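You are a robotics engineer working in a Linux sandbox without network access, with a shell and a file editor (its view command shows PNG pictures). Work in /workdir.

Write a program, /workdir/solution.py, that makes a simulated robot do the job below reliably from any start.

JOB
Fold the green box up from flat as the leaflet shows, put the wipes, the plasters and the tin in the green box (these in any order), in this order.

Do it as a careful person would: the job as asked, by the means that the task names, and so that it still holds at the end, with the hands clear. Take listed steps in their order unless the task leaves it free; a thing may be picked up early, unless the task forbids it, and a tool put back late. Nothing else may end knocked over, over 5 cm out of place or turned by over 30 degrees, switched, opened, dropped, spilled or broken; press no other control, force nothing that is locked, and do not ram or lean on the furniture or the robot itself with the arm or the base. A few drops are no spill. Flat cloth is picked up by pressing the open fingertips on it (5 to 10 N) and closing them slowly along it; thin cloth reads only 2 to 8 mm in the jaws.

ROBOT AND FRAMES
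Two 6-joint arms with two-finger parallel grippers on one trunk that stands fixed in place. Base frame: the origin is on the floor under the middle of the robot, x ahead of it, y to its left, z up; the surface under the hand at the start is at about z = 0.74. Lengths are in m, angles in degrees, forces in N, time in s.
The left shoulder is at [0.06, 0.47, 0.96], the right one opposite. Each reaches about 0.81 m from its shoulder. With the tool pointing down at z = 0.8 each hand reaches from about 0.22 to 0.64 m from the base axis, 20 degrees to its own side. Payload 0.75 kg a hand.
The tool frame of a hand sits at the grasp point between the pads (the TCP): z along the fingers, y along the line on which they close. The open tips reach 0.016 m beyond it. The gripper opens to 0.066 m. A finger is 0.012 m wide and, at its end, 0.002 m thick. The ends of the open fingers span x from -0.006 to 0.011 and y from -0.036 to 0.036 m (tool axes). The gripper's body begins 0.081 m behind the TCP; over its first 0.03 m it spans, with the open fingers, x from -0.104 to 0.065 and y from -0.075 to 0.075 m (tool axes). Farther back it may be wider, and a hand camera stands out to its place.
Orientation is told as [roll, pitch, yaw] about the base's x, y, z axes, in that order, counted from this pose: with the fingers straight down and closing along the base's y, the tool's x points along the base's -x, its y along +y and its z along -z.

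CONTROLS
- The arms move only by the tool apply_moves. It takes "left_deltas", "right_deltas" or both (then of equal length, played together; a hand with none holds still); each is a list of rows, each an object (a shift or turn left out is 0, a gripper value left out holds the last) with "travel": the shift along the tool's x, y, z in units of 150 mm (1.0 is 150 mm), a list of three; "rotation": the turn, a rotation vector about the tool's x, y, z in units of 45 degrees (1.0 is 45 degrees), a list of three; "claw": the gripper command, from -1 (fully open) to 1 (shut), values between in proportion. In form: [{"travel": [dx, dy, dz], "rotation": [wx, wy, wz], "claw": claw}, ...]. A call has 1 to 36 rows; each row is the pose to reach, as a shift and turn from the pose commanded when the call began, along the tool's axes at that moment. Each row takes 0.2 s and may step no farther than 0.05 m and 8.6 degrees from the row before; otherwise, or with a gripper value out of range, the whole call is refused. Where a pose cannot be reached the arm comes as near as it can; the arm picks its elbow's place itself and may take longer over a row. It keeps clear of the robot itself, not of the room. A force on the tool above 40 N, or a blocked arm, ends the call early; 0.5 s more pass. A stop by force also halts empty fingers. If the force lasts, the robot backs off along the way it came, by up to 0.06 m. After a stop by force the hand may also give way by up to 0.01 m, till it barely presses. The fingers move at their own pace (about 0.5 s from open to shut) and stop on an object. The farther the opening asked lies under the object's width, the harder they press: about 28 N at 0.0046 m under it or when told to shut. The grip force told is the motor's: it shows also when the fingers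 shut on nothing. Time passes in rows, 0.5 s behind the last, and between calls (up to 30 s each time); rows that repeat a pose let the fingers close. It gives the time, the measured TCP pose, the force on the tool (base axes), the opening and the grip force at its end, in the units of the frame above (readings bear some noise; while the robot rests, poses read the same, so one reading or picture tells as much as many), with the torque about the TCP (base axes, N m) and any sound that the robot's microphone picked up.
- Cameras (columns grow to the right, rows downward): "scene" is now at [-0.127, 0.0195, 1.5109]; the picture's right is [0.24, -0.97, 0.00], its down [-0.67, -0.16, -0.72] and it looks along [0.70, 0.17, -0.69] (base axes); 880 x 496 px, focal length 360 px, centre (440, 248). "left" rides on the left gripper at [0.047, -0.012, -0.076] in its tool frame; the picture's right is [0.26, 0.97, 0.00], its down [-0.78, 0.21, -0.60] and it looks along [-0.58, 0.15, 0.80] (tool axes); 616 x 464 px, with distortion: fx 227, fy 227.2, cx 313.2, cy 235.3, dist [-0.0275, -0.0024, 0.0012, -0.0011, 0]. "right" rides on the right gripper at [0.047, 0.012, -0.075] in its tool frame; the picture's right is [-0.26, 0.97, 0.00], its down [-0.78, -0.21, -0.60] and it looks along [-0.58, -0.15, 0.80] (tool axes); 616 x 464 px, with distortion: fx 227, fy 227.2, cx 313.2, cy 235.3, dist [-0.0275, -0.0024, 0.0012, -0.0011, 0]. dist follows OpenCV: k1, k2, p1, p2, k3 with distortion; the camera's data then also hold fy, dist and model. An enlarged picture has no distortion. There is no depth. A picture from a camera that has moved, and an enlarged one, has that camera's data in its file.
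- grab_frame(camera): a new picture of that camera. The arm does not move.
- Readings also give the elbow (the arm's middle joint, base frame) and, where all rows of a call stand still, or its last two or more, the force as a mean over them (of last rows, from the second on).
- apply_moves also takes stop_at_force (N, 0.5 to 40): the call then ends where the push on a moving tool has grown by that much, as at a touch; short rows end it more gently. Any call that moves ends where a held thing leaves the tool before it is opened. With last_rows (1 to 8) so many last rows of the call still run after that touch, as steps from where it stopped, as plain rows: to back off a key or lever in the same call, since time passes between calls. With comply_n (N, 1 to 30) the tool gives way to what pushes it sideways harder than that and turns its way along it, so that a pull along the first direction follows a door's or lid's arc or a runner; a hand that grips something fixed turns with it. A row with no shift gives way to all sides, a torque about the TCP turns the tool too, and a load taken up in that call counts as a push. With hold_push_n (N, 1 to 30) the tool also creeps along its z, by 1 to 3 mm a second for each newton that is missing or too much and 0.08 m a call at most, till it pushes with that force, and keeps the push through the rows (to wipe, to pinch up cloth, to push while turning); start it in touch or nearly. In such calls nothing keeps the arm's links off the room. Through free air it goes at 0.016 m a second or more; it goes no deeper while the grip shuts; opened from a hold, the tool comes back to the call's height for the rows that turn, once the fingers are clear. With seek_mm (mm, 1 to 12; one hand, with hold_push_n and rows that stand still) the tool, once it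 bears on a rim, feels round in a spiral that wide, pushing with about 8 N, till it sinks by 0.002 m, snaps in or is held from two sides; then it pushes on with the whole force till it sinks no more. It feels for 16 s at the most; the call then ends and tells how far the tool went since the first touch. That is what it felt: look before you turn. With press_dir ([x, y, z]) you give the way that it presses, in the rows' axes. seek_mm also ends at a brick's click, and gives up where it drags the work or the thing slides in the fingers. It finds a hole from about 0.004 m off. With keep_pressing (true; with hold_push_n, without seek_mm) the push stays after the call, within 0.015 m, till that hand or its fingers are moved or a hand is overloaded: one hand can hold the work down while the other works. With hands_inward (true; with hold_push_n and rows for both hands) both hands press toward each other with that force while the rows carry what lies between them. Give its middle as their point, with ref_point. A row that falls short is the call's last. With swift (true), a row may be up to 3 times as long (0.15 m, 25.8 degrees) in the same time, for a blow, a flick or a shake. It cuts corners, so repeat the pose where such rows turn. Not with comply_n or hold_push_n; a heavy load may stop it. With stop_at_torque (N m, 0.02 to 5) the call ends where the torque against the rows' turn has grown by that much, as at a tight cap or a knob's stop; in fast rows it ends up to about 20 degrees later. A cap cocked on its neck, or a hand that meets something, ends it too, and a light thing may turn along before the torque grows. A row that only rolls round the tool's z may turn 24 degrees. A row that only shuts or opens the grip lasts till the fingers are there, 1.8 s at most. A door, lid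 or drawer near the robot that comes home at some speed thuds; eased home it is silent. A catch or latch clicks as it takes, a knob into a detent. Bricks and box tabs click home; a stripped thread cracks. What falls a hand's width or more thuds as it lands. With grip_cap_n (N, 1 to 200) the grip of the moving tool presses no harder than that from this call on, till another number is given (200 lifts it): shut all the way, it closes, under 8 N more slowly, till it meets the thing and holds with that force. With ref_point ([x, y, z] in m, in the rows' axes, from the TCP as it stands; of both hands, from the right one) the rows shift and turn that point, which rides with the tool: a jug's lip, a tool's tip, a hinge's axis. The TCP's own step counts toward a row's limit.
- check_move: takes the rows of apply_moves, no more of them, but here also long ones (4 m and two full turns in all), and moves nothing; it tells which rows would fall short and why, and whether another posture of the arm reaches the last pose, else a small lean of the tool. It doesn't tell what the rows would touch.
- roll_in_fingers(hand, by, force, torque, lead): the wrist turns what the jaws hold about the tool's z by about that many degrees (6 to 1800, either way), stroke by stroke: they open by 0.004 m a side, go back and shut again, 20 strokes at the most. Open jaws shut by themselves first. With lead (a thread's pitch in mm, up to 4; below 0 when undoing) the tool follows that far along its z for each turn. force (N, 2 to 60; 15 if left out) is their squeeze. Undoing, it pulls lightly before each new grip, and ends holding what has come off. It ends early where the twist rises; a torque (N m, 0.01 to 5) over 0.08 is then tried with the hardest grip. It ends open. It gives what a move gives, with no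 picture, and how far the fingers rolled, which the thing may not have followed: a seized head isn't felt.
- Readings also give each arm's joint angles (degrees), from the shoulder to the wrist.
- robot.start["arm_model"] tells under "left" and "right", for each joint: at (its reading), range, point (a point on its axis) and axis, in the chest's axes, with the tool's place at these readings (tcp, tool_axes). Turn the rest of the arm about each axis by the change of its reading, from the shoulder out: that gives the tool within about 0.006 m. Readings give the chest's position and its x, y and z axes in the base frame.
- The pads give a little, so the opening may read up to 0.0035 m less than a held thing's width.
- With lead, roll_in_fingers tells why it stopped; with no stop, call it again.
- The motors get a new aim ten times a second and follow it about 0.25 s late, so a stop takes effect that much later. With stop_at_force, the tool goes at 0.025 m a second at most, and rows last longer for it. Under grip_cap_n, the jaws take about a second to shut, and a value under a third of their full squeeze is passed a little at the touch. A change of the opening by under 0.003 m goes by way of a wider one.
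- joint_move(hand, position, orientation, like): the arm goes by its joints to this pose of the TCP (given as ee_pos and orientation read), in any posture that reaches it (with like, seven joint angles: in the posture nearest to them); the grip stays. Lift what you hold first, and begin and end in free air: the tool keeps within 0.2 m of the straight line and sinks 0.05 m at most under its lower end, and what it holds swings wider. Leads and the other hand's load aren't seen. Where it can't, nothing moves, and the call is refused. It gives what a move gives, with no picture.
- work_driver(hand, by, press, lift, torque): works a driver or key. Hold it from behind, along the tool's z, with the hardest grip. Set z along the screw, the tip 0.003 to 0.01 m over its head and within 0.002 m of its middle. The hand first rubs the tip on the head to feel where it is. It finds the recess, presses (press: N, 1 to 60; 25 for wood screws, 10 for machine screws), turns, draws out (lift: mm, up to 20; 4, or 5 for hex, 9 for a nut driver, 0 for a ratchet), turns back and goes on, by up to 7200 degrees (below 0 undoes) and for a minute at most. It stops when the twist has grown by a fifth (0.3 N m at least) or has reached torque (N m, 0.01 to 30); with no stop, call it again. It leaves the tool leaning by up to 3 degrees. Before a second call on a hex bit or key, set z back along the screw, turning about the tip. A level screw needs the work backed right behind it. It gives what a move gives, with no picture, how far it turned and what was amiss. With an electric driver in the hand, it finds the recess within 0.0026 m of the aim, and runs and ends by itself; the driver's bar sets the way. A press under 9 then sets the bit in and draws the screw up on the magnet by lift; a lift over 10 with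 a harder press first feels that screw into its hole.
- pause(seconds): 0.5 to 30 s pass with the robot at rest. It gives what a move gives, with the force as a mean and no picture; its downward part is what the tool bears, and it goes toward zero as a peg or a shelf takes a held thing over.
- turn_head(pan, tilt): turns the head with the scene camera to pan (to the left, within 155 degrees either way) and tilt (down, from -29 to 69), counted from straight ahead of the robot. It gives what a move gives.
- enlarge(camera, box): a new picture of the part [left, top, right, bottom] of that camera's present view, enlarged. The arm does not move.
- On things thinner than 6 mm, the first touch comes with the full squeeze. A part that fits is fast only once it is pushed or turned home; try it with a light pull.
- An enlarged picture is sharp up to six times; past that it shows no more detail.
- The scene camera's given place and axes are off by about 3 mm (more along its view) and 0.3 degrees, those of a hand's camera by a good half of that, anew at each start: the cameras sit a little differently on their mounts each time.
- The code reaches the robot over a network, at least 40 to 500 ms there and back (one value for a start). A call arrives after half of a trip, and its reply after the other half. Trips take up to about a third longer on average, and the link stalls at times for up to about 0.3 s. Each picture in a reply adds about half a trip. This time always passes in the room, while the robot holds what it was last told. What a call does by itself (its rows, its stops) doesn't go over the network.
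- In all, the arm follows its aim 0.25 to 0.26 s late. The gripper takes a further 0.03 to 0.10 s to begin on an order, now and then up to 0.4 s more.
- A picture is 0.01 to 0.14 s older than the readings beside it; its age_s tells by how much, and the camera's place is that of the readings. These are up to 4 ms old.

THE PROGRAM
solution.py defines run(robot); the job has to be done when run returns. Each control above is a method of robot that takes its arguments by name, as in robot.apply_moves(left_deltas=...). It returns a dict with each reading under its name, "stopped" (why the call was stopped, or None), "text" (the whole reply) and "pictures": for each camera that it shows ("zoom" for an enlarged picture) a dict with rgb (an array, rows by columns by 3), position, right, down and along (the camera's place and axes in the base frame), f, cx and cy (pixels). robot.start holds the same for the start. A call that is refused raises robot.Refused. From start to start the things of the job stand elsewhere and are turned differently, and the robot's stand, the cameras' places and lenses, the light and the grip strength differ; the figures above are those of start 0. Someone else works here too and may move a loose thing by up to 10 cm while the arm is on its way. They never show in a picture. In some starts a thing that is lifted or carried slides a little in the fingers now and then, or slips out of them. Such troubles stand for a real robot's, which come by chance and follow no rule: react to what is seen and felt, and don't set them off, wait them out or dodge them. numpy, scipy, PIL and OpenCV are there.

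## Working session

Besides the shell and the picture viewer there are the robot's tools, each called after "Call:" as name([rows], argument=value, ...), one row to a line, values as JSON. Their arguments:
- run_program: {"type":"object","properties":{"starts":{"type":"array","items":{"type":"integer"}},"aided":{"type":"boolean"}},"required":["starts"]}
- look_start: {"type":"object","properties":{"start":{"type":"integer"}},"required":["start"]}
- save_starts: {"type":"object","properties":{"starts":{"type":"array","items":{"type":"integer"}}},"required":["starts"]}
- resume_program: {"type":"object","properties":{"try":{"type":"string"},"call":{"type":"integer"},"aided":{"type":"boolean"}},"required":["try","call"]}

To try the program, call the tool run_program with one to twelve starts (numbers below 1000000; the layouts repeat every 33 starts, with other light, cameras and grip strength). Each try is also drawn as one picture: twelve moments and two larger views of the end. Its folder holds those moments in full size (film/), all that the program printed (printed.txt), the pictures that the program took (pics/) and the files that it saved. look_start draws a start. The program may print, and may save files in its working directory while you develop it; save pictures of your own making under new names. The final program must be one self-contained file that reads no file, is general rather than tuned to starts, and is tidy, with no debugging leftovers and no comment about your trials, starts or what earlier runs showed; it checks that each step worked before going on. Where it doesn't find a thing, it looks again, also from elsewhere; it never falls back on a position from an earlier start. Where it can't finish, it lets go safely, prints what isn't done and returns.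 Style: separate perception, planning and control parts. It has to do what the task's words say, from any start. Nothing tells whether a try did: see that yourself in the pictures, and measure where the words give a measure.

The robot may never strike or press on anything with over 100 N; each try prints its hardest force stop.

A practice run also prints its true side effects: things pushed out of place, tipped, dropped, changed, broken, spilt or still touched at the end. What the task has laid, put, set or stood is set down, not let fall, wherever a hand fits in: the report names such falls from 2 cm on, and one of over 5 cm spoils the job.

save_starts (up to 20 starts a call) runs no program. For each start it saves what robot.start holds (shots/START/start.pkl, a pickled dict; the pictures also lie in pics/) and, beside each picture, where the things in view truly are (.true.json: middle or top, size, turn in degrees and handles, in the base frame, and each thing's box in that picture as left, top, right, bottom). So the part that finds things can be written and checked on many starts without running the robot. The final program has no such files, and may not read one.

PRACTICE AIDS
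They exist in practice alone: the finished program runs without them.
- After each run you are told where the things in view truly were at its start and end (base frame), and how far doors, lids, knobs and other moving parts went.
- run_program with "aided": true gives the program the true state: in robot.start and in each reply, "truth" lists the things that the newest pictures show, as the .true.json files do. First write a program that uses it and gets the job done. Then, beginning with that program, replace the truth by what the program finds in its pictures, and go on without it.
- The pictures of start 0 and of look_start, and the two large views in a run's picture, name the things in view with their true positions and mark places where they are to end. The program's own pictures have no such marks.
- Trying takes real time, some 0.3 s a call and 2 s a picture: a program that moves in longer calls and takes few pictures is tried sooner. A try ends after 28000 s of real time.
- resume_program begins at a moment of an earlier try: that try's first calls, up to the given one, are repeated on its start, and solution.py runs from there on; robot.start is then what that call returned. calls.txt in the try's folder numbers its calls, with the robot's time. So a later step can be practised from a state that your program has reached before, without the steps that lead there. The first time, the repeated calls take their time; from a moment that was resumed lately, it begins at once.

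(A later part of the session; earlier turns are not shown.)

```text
truly, at the start (base frame, m): green box middle [0.319, 0.101, 0.741], turned -13.0 degrees; wipes middle [0.473, -0.18, 0.762], turned -43.0 degrees; green box inside top [0.32, 0.105, 0.743], turned -13.0 degrees; plasters middle [0.523, -0.118, 0.759], turned -39.0 degrees; tin middle [0.574, -0.056, 0.761], turned -39.0 degrees; green box back wall middle [0.34, 0.189, 0.741], turned to 0.0 degrees (shut 90.0, open 0.0); green box front wall middle [0.299, 0.012, 0.741], turned to 0.0 degrees (shut 90.0, open 0.0); green box right outer wall middle [0.444, 0.072, 0.741], turned to 0.0 degrees (shut 90.0, open 0.0); green box right back ear middle [0.459, 0.16, 0.741], turned to 0.0 degrees (shut 90.0, open 0.0); green box left outer wall middle [0.195, 0.129, 0.741], turned to 0.0 degrees (shut 90.0, open 0.0); green box right front ear middle [0.418, -0.014, 0.741], turned to 0.0 degrees (shut 90.0, open 0.0); green box right wall top middle [0.475, 0.065, 0.741], turned to 0.0 degrees (shut 90.0, open 0.0); green box left back ear middle [0.22, 0.215, 0.741], turned to 0.0 degrees (shut 90.0, open 0.0); green box left front ear middle [0.18, 0.041, 0.741], turned to 0.0 degrees (shut 90.0, open 0.0); green box right inner wall middle [0.506, 0.058, 0.741], turned to 0.0 degrees (shut 90.0, open 0.0); small bamboo board middle [0.527, -0.114, 0.743], turned -39.0 degrees
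truly, at the end (base frame, m): green box middle [0.355, 0.019, 0.741], turned -160.0 degrees; wipes middle [0.393, 0.032, 0.758], turned 109.0 degrees; green box inside top [0.357, 0.015, 0.743], turned -160.0 degrees; plasters middle [0.339, -0.001, 0.755], turned 103.0 degrees; tin middle [0.289, 0.011, 0.757], turned -43.0 degrees; box leaflet middle [0.488, 0.613, 0.873], turned -45.0 degrees
truly, parts that move: green box back wall turns from 90 (shut) to 0 (open) degrees: 0 at the start, 0 to 140.6 on the way, 88.5 at the end; green box front wall turns from 90 (shut) to 0 (open) degrees: 0 at the start, 0 to 141.3 on the way, 86.6 at the end; green box right outer wall turns from 90 (shut) to 0 (open) degrees: 0 at the start, 0 to 94.6 on the way, 89.5 at the end; green box right back ear turns from 90 (shut) to 0 (open) degrees: 0 at the start, -7.3 to 149.7 on the way, 89.5 at the end; green box left outer wall turns from 90 (shut) to 0 (open) degrees: 0 at the start, 0 to 93.7 on the way, 89.6 at the end; green box right front ear turns from 90 (shut) to 0 (open) degrees: 0 at the start, -8.8 to 151.1 on the way, 89.5 at the end; green box right wall top turns from 90 (shut) to 0 (open) degrees: 0 at the start, -0.1 to 99.3 on the way, 84 at the end; green box left back ear turns from 90 (shut) to 0 (open) degrees: 0 at the start, -7.3 to 151.3 on the way, 89.5 at the end
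   5 s  calibrating the left arm
  22 s  pinch B
Interrupted (pinch B): stopped in row 6 (left hand): the force on the tool passed its limit at 40 N (the readings are from after the stop); the commanded pose is now the measured one
  55 s  pinch B
  78 s  pinch B
 104 s  pinch B
 130 s  bend B
 166 s  pinch F
 197 s  pinch F
 221 s  pinch F
 248 s  raise F
 265 s  bend F
 285 s  ear RF
 308 s  ear LF
 328 s  ear LB
 366 s  ear RB
 384 s  tip L
 426 s  tip R
 461 s  calibrating the right arm
 482 s  tuck R
 578 s  tuck L
 657 s  packing the tin
 676 s  packing the tin
 708 s  packing the plasters
 738 s  packing the wipes
Done: the box is folded and holds all three goods.

start 3054: the program ran to its end; ended at 827 s after 621 calls; force stops 1, the hardest at 40 N; side effects: gift wipes was dropped, not set down; wipes was let fall 8 cm into its place; picture: runs/103_start3054/film.png
truly, at the start (base frame, m): green box middle [0.299, 0.182, 0.741], turned -81.0 degrees; wipes middle [0.43, -0.078, 0.762], turned -51.0 degrees; green box inside top [0.303, 0.183, 0.743], turned -81.0 degrees; plasters middle [0.489, -0.024, 0.759], turned -48.0 degrees; tin middle [0.548, 0.03, 0.761], turned -47.0 degrees; green box right inner wall middle [0.33, -0.007, 0.741], turned to 0.0 degrees (shut 90.0, open 0.0); green box right wall top middle [0.324, 0.024, 0.741], turned to 0.0 degrees (shut 90.0, open 0.0); green box right outer wall middle [0.319, 0.056, 0.741], turned to 0.0 degrees (shut 90.0, open 0.0); green box back wall middle [0.389, 0.196, 0.741], turned to 0.0 degrees (shut 90.0, open 0.0); small bamboo board middle [0.493, -0.021, 0.743], turned -47.0 degrees; green box left back ear middle [0.368, 0.317, 0.741], turned to 0.0 degrees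 (shut 90.0, open 0.0); green box right front ear middle [0.23, 0.047, 0.741], turned to 0.0 degrees (shut 90.0, open 0.0); green box right back ear middle [0.407, 0.076, 0.741], turned to 0.0 degrees (shut 90.0, open 0.0); green box left outer wall middle [0.279, 0.308, 0.741], turned to 0.0 degrees (shut 90.0, open 0.0); green box left wall top middle [0.274, 0.34, 0.741], turned to 0.0 degrees (shut 90.0, open 0.0); green box front wall middle [0.209, 0.168, 0.741], turned to 0.0 degrees (shut 90.0, open 0.0)
truly, at the end (base frame, m): green box middle [0.323, 0.091, 0.741], turned 29.0 degrees; wipes middle [0.273, 0.045, 0.766], turned -63.0 degrees; green box inside top [0.321, 0.095, 0.743], turned 29.0 degrees; plasters middle [0.315, 0.111, 0.755], turned 118.0 degrees; tin middle [0.381, 0.108, 0.757], turned -143.0 degrees; box leaflet middle [0.488, 0.684, 0.873], turned -45.0 degrees
truly, parts that move: green box right inner wall turns from 90 (shut) to 0 (open) degrees: 0 at the start, -0.1 to 98.8 on the way, 97.9 at the end; green box right wall top turns from 90 (shut) to 0 (open) degrees: 0 at the start, -0.1 to 99.9 on the way, 81.3 at the end; green box right outer wall turns from 90 (shut) to 0 (open) degrees: 0 at the start, 0 to 94.5 on the way, 89.5 at the end; green box back wall turns from 90 (shut) to 0 (open) degrees: 0 at the start, 0 to 139.7 on the way, 87.2 at the end; green box left back ear turns from 90 (shut) to 0 (open) degrees: 0 at the start, -6 to 152.5 on the way, 89.5 at the end; green box right front ear turns from 90 (shut) to 0 (open) degrees: 0 at the start, -8.3 to 150.2 on the way, 89.5 at the end; green box right back ear turns from 90 (shut) to 0 (open) degrees: 0 at the start, -5.9 to 146.6 on the way, 89.5 at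 the end; green box left outer wall turns from 90 (shut) to 0 (open) degrees: 0 at the start, 0 to 94.7 on the way, 89.5 at the end
   5 s  calibrating the left arm
  20 s  pinch B
  42 s  pinch B
  89 s  pinch B
 111 s  pinch B
 135 s  pinch B
 158 s  pinch B
 181 s  bend B
 203 s  pinch F
 228 s  pinch F
 252 s  pinch F
 275 s  pinch F
 303 s  bend F
 325 s  ear RF
 344 s  ear RB
 383 s  ear LF
 407 s  ear LB
 448 s  tip R
 473 s  tip L
 512 s  calibrating the right arm
 534 s  tuck L
 628 s  tuck R
 691 s  packing the tin
 720 s  packing the plasters
 749 s  packing the wipes
 772 s  packing the wipes
 820 s  packing the wipes
Done: the box is folded and holds all three goods.

start 3057: the program ran to its end; ended at 948 s after 584 calls; force stops 0; side effects: none; picture: runs/103_start3057/film.png
truly, at the start (base frame, m): green box middle [0.34, 0.219, 0.741], turned -77.0 degrees; wipes middle [0.464, -0.096, 0.762], turned -52.0 degrees; green box inside top [0.343, 0.22, 0.743], turned -77.0 degrees; plasters middle [0.524, -0.043, 0.759], turned -49.0 degrees; tin middle [0.584, 0.009, 0.761], turned -49.0 degrees; green box left back ear middle [0.399, 0.358, 0.741], turned to 0.0 degrees (shut 90.0, open 0.0); green box back wall middle [0.428, 0.239, 0.741], turned to 0.0 degrees (shut 90.0, open 0.0); green box left outer wall middle [0.311, 0.343, 0.741], turned to 0.0 degrees (shut 90.0, open 0.0); green box left wall top middle [0.304, 0.375, 0.741], turned to 0.0 degrees (shut 90.0, open 0.0); green box left inner wall middle [0.297, 0.406, 0.741], turned to 0.0 degrees (shut 90.0, open 0.0); green box right inner wall middle [0.382, 0.032, 0.741], turned to 0.0 degrees (shut 90.0, open 0.0); green box right front ear middle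 [0.28, 0.08, 0.741], turned to 0.0 degrees (shut 90.0, open 0.0); green box right wall top middle [0.375, 0.063, 0.741], turned to 0.0 degrees (shut 90.0, open 0.0); green box left front ear middle [0.225, 0.318, 0.741], turned to 0.0 degrees (shut 90.0, open 0.0); green box right back ear middle [0.454, 0.119, 0.741], turned to 0.0 degrees (shut 90.0, open 0.0); green box front wall middle [0.251, 0.199, 0.741], turned to 0.0 degrees (shut 90.0, open 0.0)
truly, at the end (base frame, m): green box middle [0.343, 0.07, 0.741], turned 160.0 degrees; wipes middle [0.386, 0.072, 0.758], turned -110.0 degrees; green box inside top [0.341, 0.066, 0.743], turned 160.0 degrees; plasters middle [0.323, 0.059, 0.755], turned -103.0 degrees; tin middle [0.284, 0.099, 0.757], turned 141.0 degrees; box leaflet middle [0.488, 0.669, 0.873], turned -44.0 degrees
truly, parts that move: green box left back ear turns from 90 (shut) to 0 (open) degrees: 0 at the start, -5.5 to 151 on the way, 89.5 at the end; green box back wall turns from 90 (shut) to 0 (open) degrees: 0 at the start, 0 to 139.5 on the way, 87.1 at the end; green box left outer wall turns from 90 (shut) to 0 (open) degrees: 0 at the start, 0 to 94.5 on the way, 89.6 at the end; green box left wall top turns from 90 (shut) to 0 (open) degrees: 0 at the start, -0.1 to 99.3 on the way, 81.3 at the end; green box left inner wall turns from 90 (shut) to 0 (open) degrees: 0 at the start, -0.1 to 110 on the way, 97.9 at the end; green box right inner wall turns from 90 (shut) to 0 (open) degrees: 0 at the start, -0.1 to 99 on the way, 96.5 at the end; green box right front ear turns from 90 (shut) to 0 (open) degrees: 0 at the start, -5.8 to 150.5 on the way, 89.5 at the end; green box right wall top turns from 90 (shut) to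 0 (open) degrees: 0 at the start, -0.1 to 99.3 on the way, 82.7 at the end
   5 s  calibrating the left arm
  58 s  pinch B
  87 s  pinch B
 118 s  pinch B
 147 s  raise B
 165 s  bend B
 214 s  pinch F
 245 s  pinch F
 271 s  pinch F
 301 s  raise F
 321 s  bend F
 344 s  ear LF
 371 s  ear RF
 394 s  ear LB
 439 s  ear RB
 459 s  tip L
 507 s  tip R
 552 s  calibrating the right arm
 577 s  tuck R
 684 s  tuck L
 770 s  packing the tin
 796 s  packing the tin
 836 s  packing the plasters
 868 s  packing the wipes
 888 s  packing the wipes
Done: the box is folded and holds all three goods.

start 3065: the program ran to its end; ended at 1032 s after 599 calls; force stops 0; side effects: none; picture: runs/103_start3065/film.png
truly, at the start (base frame, m): green box middle [0.346, 0.206, 0.741], turned -21.0 degrees; wipes middle [0.563, 0.017, 0.762], turned 129.0 degrees; green box inside top [0.347, 0.21, 0.743], turned -21.0 degrees; plasters middle [0.504, -0.037, 0.759], turned 133.0 degrees; tin middle [0.445, -0.092, 0.761], turned 133.0 degrees; small bamboo board middle [0.5, -0.041, 0.743], turned 133.0 degrees; green box right front ear middle [0.428, 0.079, 0.741], turned to 0.0 degrees (shut 90.0, open 0.0); green box front wall middle [0.313, 0.122, 0.741], turned to 0.0 degrees (shut 90.0, open 0.0); green box back wall middle [0.379, 0.291, 0.741], turned to 0.0 degrees (shut 90.0, open 0.0); green box left outer wall middle [0.227, 0.252, 0.741], turned to 0.0 degrees (shut 90.0, open 0.0); green box left back ear middle [0.264, 0.334, 0.741], turned to 0.0 degrees (shut 90.0, open 0.0); green box left wall top middle [0.197, 0.264, 0.741], turned to 0.0 degrees (shut 90.0, open 0.0); green box right outer wall middle [0.465, 0.16, 0.741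], turned to 0.0 degrees (shut 90.0, open 0.0); green box left front ear middle [0.2, 0.167, 0.741], turned to 0.0 degrees (shut 90.0, open 0.0); green box right wall top middle [0.495, 0.149, 0.741], turned to 0.0 degrees (shut 90.0, open 0.0); green box right back ear middle [0.492, 0.245, 0.741], turned to 0.0 degrees (shut 90.0, open 0.0)
truly, at the end (base frame, m): green box middle [0.317, 0.07, 0.741], turned 127.0 degrees; wipes middle [0.292, 0.102, 0.758], turned 32.0 degrees; green box inside top [0.314, 0.068, 0.743], turned 127.0 degrees; plasters middle [0.336, 0.062, 0.755], turned -147.0 degrees; tin middle [0.343, 0.012, 0.757], turned 54.0 degrees; box leaflet middle [0.458, 0.639, 0.873], turned -44.0 degrees
truly, parts that move: green box right front ear turns from 90 (shut) to 0 (open) degrees: 0 at the start, -7.3 to 148.1 on the way, 89.5 at the end; green box front wall turns from 90 (shut) to 0 (open) degrees: 0 at the start, 0 to 140.6 on the way, 87.1 at the end; green box back wall turns from 90 (shut) to 0 (open) degrees: 0 at the start, 0 to 141 on the way, 87.1 at the end; green box left outer wall turns from 90 (shut) to 0 (open) degrees: 0 at the start, 0 to 94.6 on the way, 89.6 at the end; green box left back ear turns from 90 (shut) to 0 (open) degrees: 0 at the start, -7.8 to 151.7 on the way, 89.5 at the end; green box left wall top turns from 90 (shut) to 0 (open) degrees: 0 at the start, -0.1 to 98.8 on the way, 80.1 at the end; green box right outer wall turns from 90 (shut) to 0 (open) degrees: 0 at the start, -0.8 to 94.7 on the way, 89.5 at the end; green box left front ear turns from 90 (shut) to 0 (open) degrees: 0 at the start, -7.3 to 148.7 on the way, 89.5 at the end
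   6 s  calibrating the left arm
  26 s  pinch B
  53 s  pinch B
  82 s  pinch B
 111 s  pinch B
 139 s  bend B
Interrupted: out of reach
Interrupted: out of reach
 235 s  pinch B
 274 s  pinch B
 301 s  pinch B
 330 s  raise B
 350 s  bend B
 376 s  ear RB
 405 s  ear RF
 431 s  tip L
 458 s  ear LB
 507 s  ear LF
 535 s  tip L
 585 s  tip R
 630 s  calibrating the right arm
 657 s  tuck L
 770 s  tuck R
 862 s  packing the tin
 891 s  packing the tin
 932 s  packing the plasters
 979 s  packing the wipes
Done: the box is folded and holds all three goods.

start 3066: the program ran to its end; ended at 1117 s after 616 calls; force stops 1, the hardest at 40 N; side effects: none; picture: runs/103_start3066/film.png
truly, at the start (base frame, m): green box middle [0.297, 0.153, 0.741], turned -39.0 degrees; wipes middle [0.464, -0.169, 0.762], turned -46.0 degrees; green box inside top [0.3, 0.156, 0.743], turned -39.0 degrees; plasters middle [0.518, -0.11, 0.759], turned -42.0 degrees; tin middle [0.572, -0.05, 0.761], turned -42.0 degrees; small bamboo board middle [0.521, -0.106, 0.743], turned -42.0 degrees; green box right front ear middle [0.337, 0.007, 0.741], turned to 0.0 degrees (shut 90.0, open 0.0); green box back wall middle [0.354, 0.224, 0.741], turned to 0.0 degrees (shut 90.0, open 0.0); green box right inner wall middle [0.447, 0.034, 0.741], turned to 0.0 degrees (shut 90.0, open 0.0); green box front wall middle [0.241, 0.082, 0.741], turned to 0.0 degrees (shut 90.0, open 0.0); green box right outer wall middle [0.397, 0.074, 0.741], turned to 0.0 degrees (shut 90.0, open 0.0); green box right wall top middle [0.422, 0.054, 0.741], turned to 0.0 degrees (shut 90.0, open 0.0); green box right back ear middle [0.448, 0.147, 0.741], turned to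 0.0 degrees (shut 90.0, open 0.0); green box left outer wall middle [0.198, 0.233, 0.741], turned to 0.0 degrees (shut 90.0, open 0.0); green box left back ear middle [0.257, 0.299, 0.741], turned to 0.0 degrees (shut 90.0, open 0.0); green box left front ear middle [0.146, 0.16, 0.741], turned to 0.0 degrees (shut 90.0, open 0.0)
truly, at the end (base frame, m): green box middle [0.346, 0.035, 0.741], turned -53.0 degrees; wipes middle [0.326, 0.071, 0.758], turned -142.0 degrees; green box inside top [0.35, 0.038, 0.743], turned -53.0 degrees; plasters middle [0.376, 0.035, 0.755], turned 40.0 degrees; tin middle [0.378, -0.022, 0.757], turned 50.0 degrees; box leaflet middle [0.476, 0.594, 0.873], turned -48.0 degrees
truly, parts that move: green box right front ear turns from 90 (shut) to 0 (open) degrees: 0 at the start, -3.8 to 150.9 on the way, 89.5 at the end; green box back wall turns from 90 (shut) to 0 (open) degrees: 0 at the start, 0 to 139.3 on the way, 86.9 at the end; green box right inner wall turns from 90 (shut) to 0 (open) degrees: 0 at the start, 0 to 105.6 on the way, 96.8 at the end; green box front wall turns from 90 (shut) to 0 (open) degrees: 0 at the start, 0 to 138.1 on the way, 88.6 at the end; green box right outer wall turns from 90 (shut) to 0 (open) degrees: 0 at the start, 0 to 94.3 on the way, 89.5 at the end; green box right wall top turns from 90 (shut) to 0 (open) degrees: 0 at the start, -0.1 to 100.1 on the way, 82.4 at the end; green box right back ear turns from 90 (shut) to 0 (open) degrees: 0 at the start, -5.4 to 150.1 on the way, 89.5 at the end; green box left outer wall turns from 90 (shut) to 0 (open) degrees: 0 at the start, 0 to 94 on the way, 89.6 at the end
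   6 s  calibrating the left arm
  71 s  pinch B
  96 s  pinch B
 134 s  pinch B
 167 s  pinch B
 196 s  bend B
 247 s  pinch F
 281 s  pinch F
 315 s  pinch F
 351 s  bend F
 379 s  ear RF
 410 s  ear LB
 436 s  ear LF
 483 s  ear RB
 527 s  tip L
 598 s  tip R
 627 s  calibrating the right arm
 658 s  tuck R
 792 s  tuck L
 892 s  packing the tin
 948 s  packing the plasters
 995 s  packing the wipes
1035 s  packing the wipes
1060 s  packing the wipes
Done: the box is folded and holds all three goods.

start 3043: the program ran to its end; ended at 946 s after 578 calls; force stops 0; side effects: none; picture: runs/103_start3043/film.png
truly, at the start (base frame, m): green box middle [0.375, 0.041, 0.741], turned -65.0 degrees; wipes middle [0.259, -0.303, 0.762], turned -85.0 degrees; green box inside top [0.378, 0.043, 0.743], turned -65.0 degrees; plasters middle [0.339, -0.292, 0.759], turned -82.0 degrees; tin middle [0.418, -0.28, 0.761], turned -82.0 degrees; green box front wall middle [0.292, 0.003, 0.741], turned to 0.0 degrees (shut 90.0, open 0.0); green box back wall middle [0.457, 0.079, 0.741], turned to 0.0 degrees (shut 90.0, open 0.0); green box right outer wall middle [0.428, -0.074, 0.741], turned to 0.0 degrees (shut 90.0, open 0.0); green box left outer wall middle [0.321, 0.157, 0.741], turned to 0.0 degrees (shut 90.0, open 0.0); green box right front ear middle [0.345, -0.107, 0.741], turned to 0.0 degrees (shut 90.0, open 0.0); green box left front ear middle [0.242, 0.115, 0.741], turned to 0.0 degrees (shut 90.0, open 0.0); green box right wall top middle [0.442, -0.104, 0.741], turned to 0.0 degrees (shut 90.0, open 0.0); green box left wall top middle [0.307, 0.186, 0.741], turned to 0.0 degrees (shut 90.0, open 0.0); green box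 right back ear middle [0.507, -0.032, 0.741], turned to 0.0 degrees (shut 90.0, open 0.0); green box left back ear middle [0.404, 0.19, 0.741], turned to 0.0 degrees (shut 90.0, open 0.0); green box right inner wall middle [0.455, -0.133, 0.741], turned to 0.0 degrees (shut 90.0, open 0.0)
truly, at the end (base frame, m): green box middle [0.353, 0.043, 0.741], turned -67.0 degrees; wipes middle [0.34, 0.081, 0.758], turned -156.0 degrees; green box inside top [0.357, 0.045, 0.743], turned -67.0 degrees; plasters middle [0.375, 0.034, 0.755], turned -153.0 degrees; tin middle [0.368, -0.021, 0.757], turned -147.0 degrees; small bamboo board middle [0.344, -0.291, 0.743], turned -82.0 degrees; black-banded bottle middle [0.195, 0.765, 0.785], turned 0.0 degrees; teal-banded bottle middle [0.265, 0.79, 0.785], turned 0.0 degrees; orange t-shirt middle [0.587, -0.281, 0.792], its own corners (two of the hem, then the upper outer ends) [[0.696, -0.256, 0.795], [0.694, -0.331, 0.79], [0.616, -0.349, 0.791], [0.617, -0.217, 0.793]], the middle of its top edge [0.698, -0.278, 0.791], 28% lying open; black plug middle [0.568, -0.699, 0.806], turned 0.0 degrees; folded blue t-shirt middle [0.595, -0.292, 0.771], turned -89.0 degrees
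truly, parts that move: green box front wall turns from 90 (shut) to 0 (open) degrees: 0 at the start, 0 to 135.7 on the way, 88.1 at the end; green box back wall turns from 90 (shut) to 0 (open) degrees: 0 at the start, 0 to 134.3 on the way, 88.5 at the end; green box right outer wall turns from 90 (shut) to 0 (open) degrees: 0 at the start, 0 to 93.1 on the way, 89.6 at the end; green box left outer wall turns from 90 (shut) to 0 (open) degrees: 0 at the start, 0 to 94.3 on the way, 89.6 at the end; green box right front ear turns from 90 (shut) to 0 (open) degrees: 0 at the start, -1.3 to 149.3 on the way, 89.5 at the end; green box left front ear turns from 90 (shut) to 0 (open) degrees: 0 at the start, -1.4 to 146.3 on the way, 89.5 at the end; green box right wall top turns from 90 (shut) to 0 (open) degrees: 0 at the start, -0.1 to 98.8 on the way, 80.6 at the end; green box left wall top turns from 90 (shut) to 0 (open) degrees: 0 at the start, -0.1 to 100 on the way, 80.2 at the end
   6 s  calibrating the left arm
  27 s  pinch F
  58 s  pinch F
  90 s  pinch F
 117 s  pinch F
 146 s  bend F
 172 s  pinch B
 202 s  pinch B
 232 s  pinch B
 263 s  bend B
 287 s  ear LB
 333 s  ear RF
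 359 s  ear LF
 384 s  ear RB
 429 s  tip R
 454 s  tip L
 502 s  calibrating the right arm
 529 s  tuck R
 659 s  tuck L
 750 s  packing the tin
 779 s  packing the tin
 817 s  packing the plasters
Interrupted (pack the plasters): stopped in row 9 (right hand): the held thing left the tool; the commanded pose is now the measured one
 860 s  packing the plasters
 897 s  packing the wipes
Done: the box is folded and holds all three goods.
```

```bash
cd /workdir; ls runs/103_start3054 runs/103_start3054/pics | tail -60; tail -130 runs/103_start3054/calls.txt | cut -c1-220
```

```text
602_zoom.json
602_zoom.png
605_zoom.json
605_zoom.png
606_left.json
606_left.png
614_zoom.json
614_zoom.png
615_left.json
615_left.png
616_scene.json
616_scene.png
617_zoom.json
617_zoom.png
622_right.json
622_right.png
624_right.json
624_right.png
632_zoom.json
632_zoom.png
633_right.json
633_right.png
634_right.json
634_right.png
644_zoom.json
644_zoom.png
645_right.json
645_right.png
651_scene.json
651_scene.png
652_zoom.json
652_zoom.png
654_left.json
654_left.png
655_right.json
655_right.png
656_zoom.json
656_zoom.png
657_scene.json
657_scene.png
658_zoom.json
658_zoom.png
659_zoom.json
659_zoom.png
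662_zoom.json
662_zoom.png
663_scene.json
663_scene.png
664_zoom.json
664_zoom.png
665_scene.json
665_scene.png
666_zoom.json
666_zoom.png
667_scene.json
667_scene.png
668_zoom.json
668_zoom.png
669_zoom.json
669_zoom.png
492 691.1 s grab_frame
493 691.2 s enlarge
494 691.3 s grab_frame
495 691.4 s enlarge
496 691.7 s grab_frame
497 691.8 s enlarge
498 692.0 s enlarge
499 692.2 s grab_frame
500 692.3 s enlarge
501 697.4 s apply_moves
502 698.2 s apply_moves
503 698.2 s grab_frame
504 698.4 s enlarge
505 699.6 s apply_moves
506 699.6 s grab_frame
507 700.5 s apply_moves
508 701.3 s apply_moves
509 702.3 s apply_moves
510 703.5 s apply_moves
511 705.0 s apply_moves
512 707.2 s apply_moves
513 709.9 s apply_moves
514 709.9 s enlarge
515 710.0 s grab_frame
516 710.1 s grab_frame
517 711.0 s apply_moves
518 711.7 s apply_moves
519 713.3 s apply_moves
520 714.1 s apply_moves
521 714.8 s apply_moves
522 716.6 s apply_moves
523 717.6 s apply_moves
524 720.1 s apply_moves
525 720.2 s enlarge
526 720.3 s grab_frame
527 720.5 s grab_frame
528 720.6 s grab_frame
529 720.7 s enlarge
530 725.2 s apply_moves
531 725.9 s apply_moves
532 726.0 s grab_frame
533 727.2 s apply_moves
534 727.3 s grab_frame
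535 728.3 s apply_moves
536 729.1 s apply_moves
537 730.3 s apply_moves
538 731.7 s apply_moves
539 733.6 s apply_moves
540 740.1 s apply_moves
541 740.1 s enlarge
542 740.2 s grab_frame
543 740.4 s grab_frame
544 741.2 s apply_moves
545 742.1 s apply_moves
546 743.6 s apply_moves
547 745.4 s apply_moves
548 746.7 s apply_moves
549 749.2 s apply_moves
550 749.3 s enlarge
551 749.4 s grab_frame
552 749.5 s grab_frame
553 749.7 s enlarge
554 749.8 s grab_frame
555 749.9 s enlarge
556 760.4 s apply_moves
557 762.9 s apply_moves
558 762.9 s enlarge
559 763.2 s grab_frame
560 764.4 s apply_moves
561 765.5 s apply_moves
562 766.3 s apply_moves
563 767.2 s apply_moves
564 770.0 s apply_moves
565 771.0 s apply_moves
566 772.3 s apply_moves
567 772.4 s enlarge
568 772.5 s grab_frame
569 772.6 s grab_frame
570 772.7 s enlarge
571 777.8 s apply_moves
572 778.5 s joint_move
573 784.2 s apply_moves
574 784.9 s apply_moves
575 785.0 s grab_frame
576 786.2 s apply_moves
577 786.3 s grab_frame
578 787.1 s apply_moves
579 788.0 s apply_moves
580 788.7 s apply_moves
581 789.9 s apply_moves
582 791.5 s apply_moves
583 793.5 s apply_moves
584 795.4 s apply_moves
585 795.5 s enlarge
586 795.6 s grab_frame
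587 795.7 s grab_frame
588 796.5 s apply_moves
589 797.3 s apply_moves
590 798.0 s apply_moves
591 799.6 s apply_moves
592 800.4 s apply_moves
593 801.1 s apply_moves
594 803.2 s apply_moves
595 804.4 s apply_moves
596 806.9 s apply_moves
597 807.0 s enlarge
598 807.1 s grab_frame
599 808.1 s apply_moves
600 814.1 s apply_moves
601 814.9 s joint_move
602 815.9 s turn_head
603 816.0 s grab_frame
604 816.4 s enlarge
605 820.2 s apply_moves
606 820.3 s grab_frame
607 820.8 s grab_frame
608 820.9 s enlarge
609 821.0 s grab_frame
610 821.1 s enlarge
611 821.3 s enlarge
612 825.3 s apply_moves
613 826.1 s joint_move
614 826.1 s enlarge
615 826.3 s grab_frame
616 826.4 s enlarge
617 826.5 s grab_frame
618 826.6 s enlarge
619 826.8 s grab_frame
620 826.9 s enlarge
621 827.1 s enlarge
```

View /workdir/runs/103_start3054/film.png

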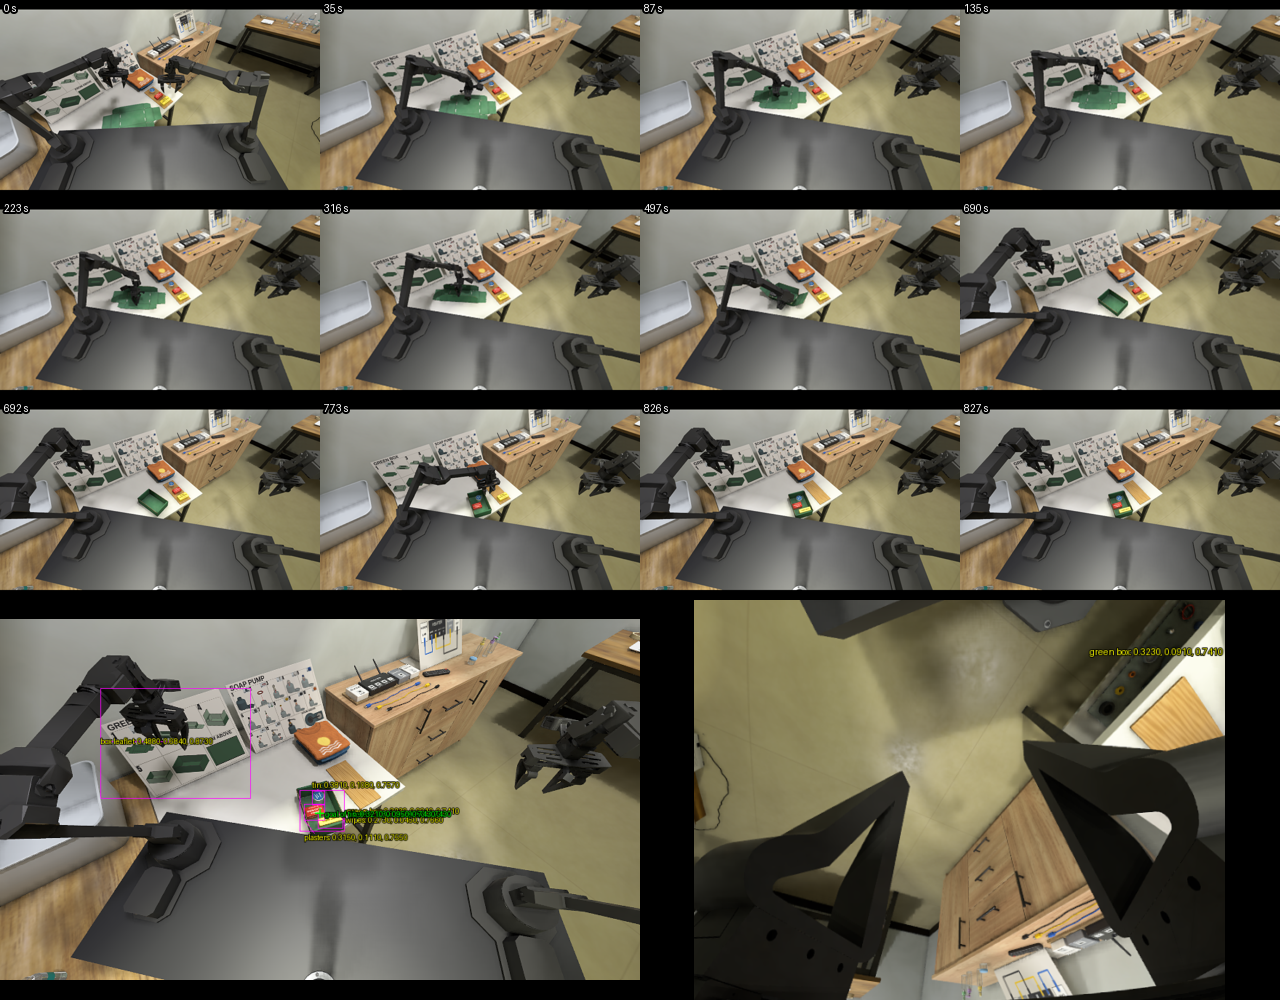

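View /workdir/runs/103_start3041/film.png

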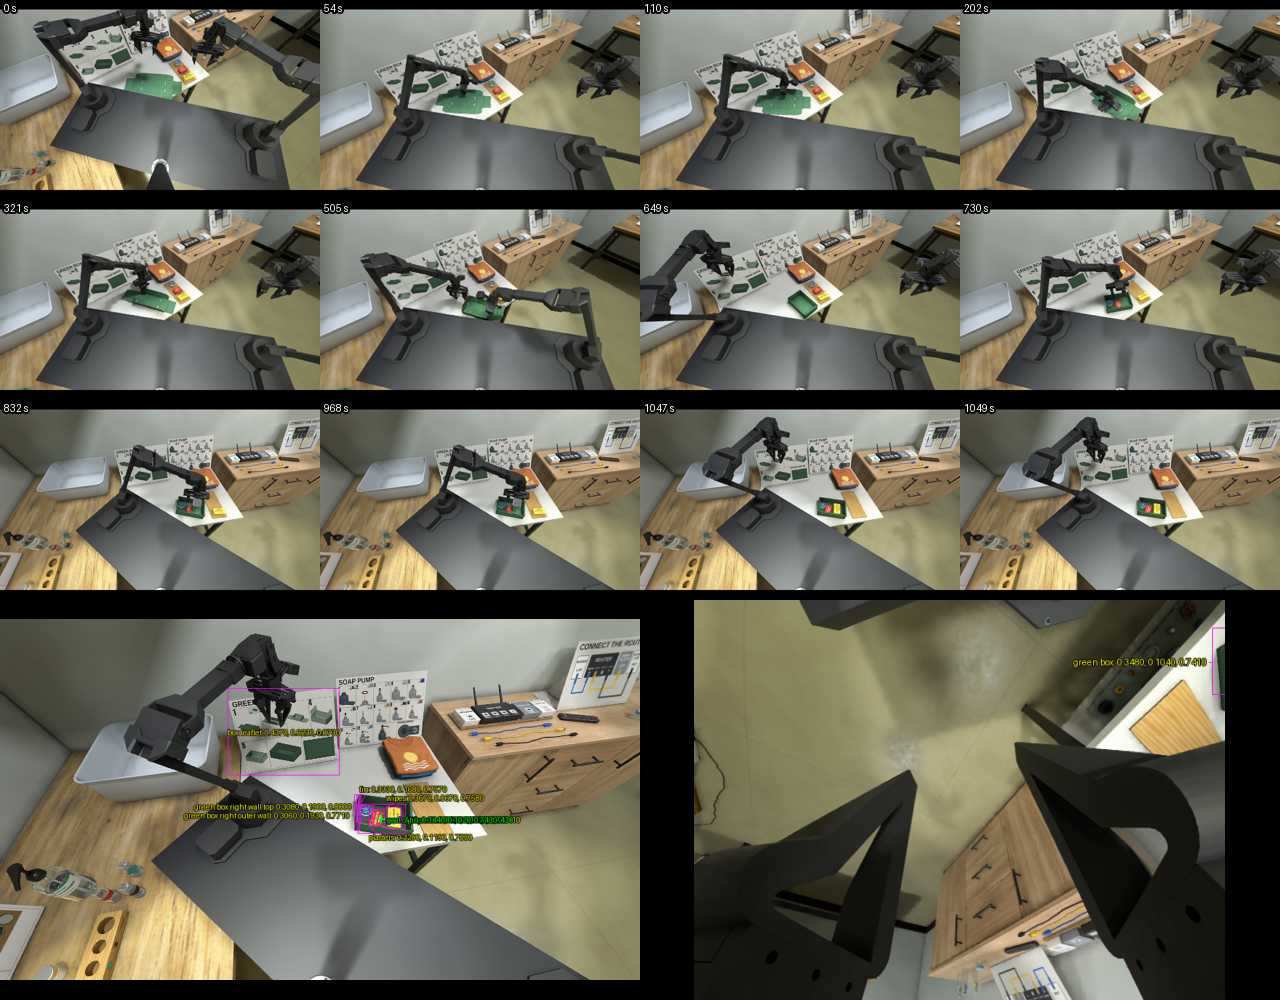

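```bash
cd /workdir && cat src/d_goods.py; grep -n "^def \|^class \|^    def " src/g_ctl.py
```

```text
RESTING_Z = TABLE_Z + 0.004
AT_REST = np.array([0.02, 0.02, 0.003, 1.5, 1.5, 30])
ANYHOW = np.array([0.02, 0.02, 0.008, 10, 10, 30])
IN_HAND = np.array([0.008, 0.002, 0.008, 2, 10, 3])


def likely_places(name, pic):
    """The places within reach where a small patch of a thing's colour stands out, the clearest first."""
    plane = GRID + Z * 0.03
    mask = (has_colour_of(name, pic.sample(pic.project(plane))) & pic.shows(plane)).astype(np.float32)
    score = cv2.GaussianBlur(mask, (0, 0), 2.5) - cv2.GaussianBlur(mask, (0, 0), 7)
    near = np.min([np.linalg.norm(plane - shoulder, axis=-1) for shoulder in SHOULDER.values()], 0) < 0.85
    peaks = near & (score > 0.06) & (score == cv2.dilate(score, np.ones((9, 9))))
    return plane[peaks][np.argsort(-score[peaks])][:4]


class Patches:
    """The patches of one thing's colour in a picture, as distances from their rims in pixels."""

    def __init__(self, name, pic):
        mask = cv2.medianBlur(has_colour_of(name, pic.colour, True).astype(np.uint8), 3)
        mask = cv2.morphologyEx(mask, cv2.MORPH_CLOSE, np.ones((3, 3)))
        cv2.drawContours(mask, cv2.findContours(mask, cv2.RETR_EXTERNAL, cv2.CHAIN_APPROX_SIMPLE)[0], -1, 1, -1)
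        outside, inside = (np.maximum(cv2.distanceTransform(m, cv2.DIST_L2, 5) - 0.5, 0) for m in (1 - mask, mask))
        self.pic, self.field = pic, cv2.GaussianBlur(np.clip(outside - inside, -200, 200), (0, 0), 1)
        cover = is_robot(pic.colour, 0.3) | is_goods(pic.colour)
        self.cover = cv2.dilate((cover & (mask == 0)).astype(np.uint8), np.ones((3, 3)))

    def misses(self, P):
        """How far off a patch's rim each point is seen, in metres at its own distance."""
        uv = self.pic.project(P).astype(np.float32)
        pixels = cv2.remap(self.field, uv[None], None, cv2.INTER_LINEAR, borderMode=cv2.BORDER_REPLICATE)[0]
        return pixels * ((P - self.pic.p) @ self.pic.R[:, 2]) / self.pic.f[0]

    def in_view(self, P, box):
        cover = cv2.remap(self.cover, self.pic.project(P)[None].astype(np.float32), None, cv2.INTER_NEAREST)[0]
        return self.pic.shows(P) & (box.first_hit(self.pic.p, P) > 0.995) & (cover == 0)


def fit_thing(guess, spread, views, box):
    """The pose near a guess whose outline lies best on the patches, and how well they bear it out (up to 1)."""
    thing, change, known = guess, np.zeros(6), np.diag(spread ** -2.0)
    for scale in np.array([10, 10, 6, 6, 3, 3, 2, 1.5, 1.2, 1.2]) * MM:
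        H, gradient, confirmed, seen, total = known.copy(), known @ change, 0, 0, 0
        for view in views:
            P = thing.outline(view.pic.p)
            visible, miss = view.in_view(P, box), view.misses(P)
            slope = np.stack([view.misses(P + axis * MM) - view.misses(P - axis * MM) for axis in guess.R.T], 1) / (2 * MM)
            J = np.c_[slope, np.cross((P - thing.p) @ guess.R, slope) * RAD]
            weight = 0.3 * visible * scale ** 2 / (scale ** 2 + miss ** 2) ** 2
            H, gradient = H + J.T @ (J * weight[:, None]), gradient + J.T @ (weight * miss)
            confirmed, seen, total = confirmed + (visible & (np.abs(miss) < 0.002)).sum(), seen + visible.sum(), total + len(P)
        change = change - np.linalg.solve(H, gradient)
        thing = guess.placed(guess.p + guess.R @ change[:3], guess.R @ turn(change[3:]))
    return thing, confirmed / max(seen, total / 2, 1)


def sight_thing(name, place, pic, box):
    """The thing that rests about at a place, on whichever face and turned however, and how sure that is."""
    views, fits = [Patches(name, pic)], []
    for doubt, order in enumerate(([0, 1, 2], [0, 2, 1], [1, 2, 0])[:1 if name == "tin" else 3]):
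        size = np.array(GOODS[name])[order] * MM
        for yaw in range(0, 180, 180 if name == "tin" else 45):
            guess = Thing(name, size, np.r_[place[:2], RESTING_Z + size[2] / 2], rot(Z, yaw))
            fits.append(fit_thing(guess, AT_REST, views, box))
            fits[-1] = fits[-1][0], fits[-1][1] - 0.1 * doubt
    return max(fits, key=lambda fit: fit[1])
12:class Interrupted(Exception):
16:class OutOfReach(Interrupted):
20:class SagModel:
23:    def __init__(self, hand):
28:    def loads(self, q):
37:    def aim(self, q, push):
43:    def advance(self, before, after):
46:    def learn(self, aim, p, R, within=15):
60:class Arm:
63:    def __init__(self, rig, hand):
70:    def told(self, name):
74:    def partner(self):
78:    def reading(self):
82:    def width(self):
86:    def holding(self):
89:    def true_pose(self, reading):
94:    def pose(self):
98:    def goal(self):
101:    def joints(self, p, R):
107:    def rest_here(self):
111:    def command(self, p, R):
125:    def take_over(self, pose=None):
130:    def follow(self, way, step=0.025, loaded=False, press=0, **options):
145:    def go(self, *waypoint, **options):
148:    def rise(self, height, **options):
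152:    def back_off(self, distance, **options):
155:    def swing_path(self, p, R, floor):
163:    def swing(self, path, opening=None, step=0.035, loaded=False):
172:    def settle(self):
177:    def bear(self, force, sideways=True):
188:    def play(self, rows, loaded, press, options):
216:    def send(self, aims, options):
242:    def grip(self, opening, force=200):
250:    def hold_on(self):
257:def short_steps(hand, start, end):
264:def claw(opening):
268:class Rig:
271:    def __init__(self, robot):
276:    def call(self, name, **arguments):
286:    def picture(self, camera):
294:    def close_up(self, point, half=80):
305:def keep_jaws(way):
309:def jaws_late(way):
314:def take_card(arm, pose, opening, force=200):
323:def pinch_wall(arm, box, wall, roll):
327:    def hold(height, angle, width=66):
345:def raise_wall(arm, box, wall):
357:def bend_wall(arm, box, wall):
366:def fold_ear(arm, box, ear):
376:def tip_box(arm, box, end, wall):
389:def slide_box(arm, box, path, wall):
399:def drag(arm, poses, opening, force):
410:def drag_box(arm, box, path, x):
414:def check_footing(arm):
419:def hold_ears(arm, box, end, lean):
438:def draw_walls_up(arm, box, end, lean, along, target):
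440:    def hold(front, back):
455:def hold_end(arm, box, end, lean):
464:def lift_flap(arm, box, end):
471:def push_flap_over(arm, box, end):
478:def roll_flap(arm, box, end, keys):
486:def seat_tabs(arm, box, end, clicks):
502:def press_end(arm, box, end):
510:def pick_up(arm, thing, grasp):
523:def set_down(arm, pose):
```

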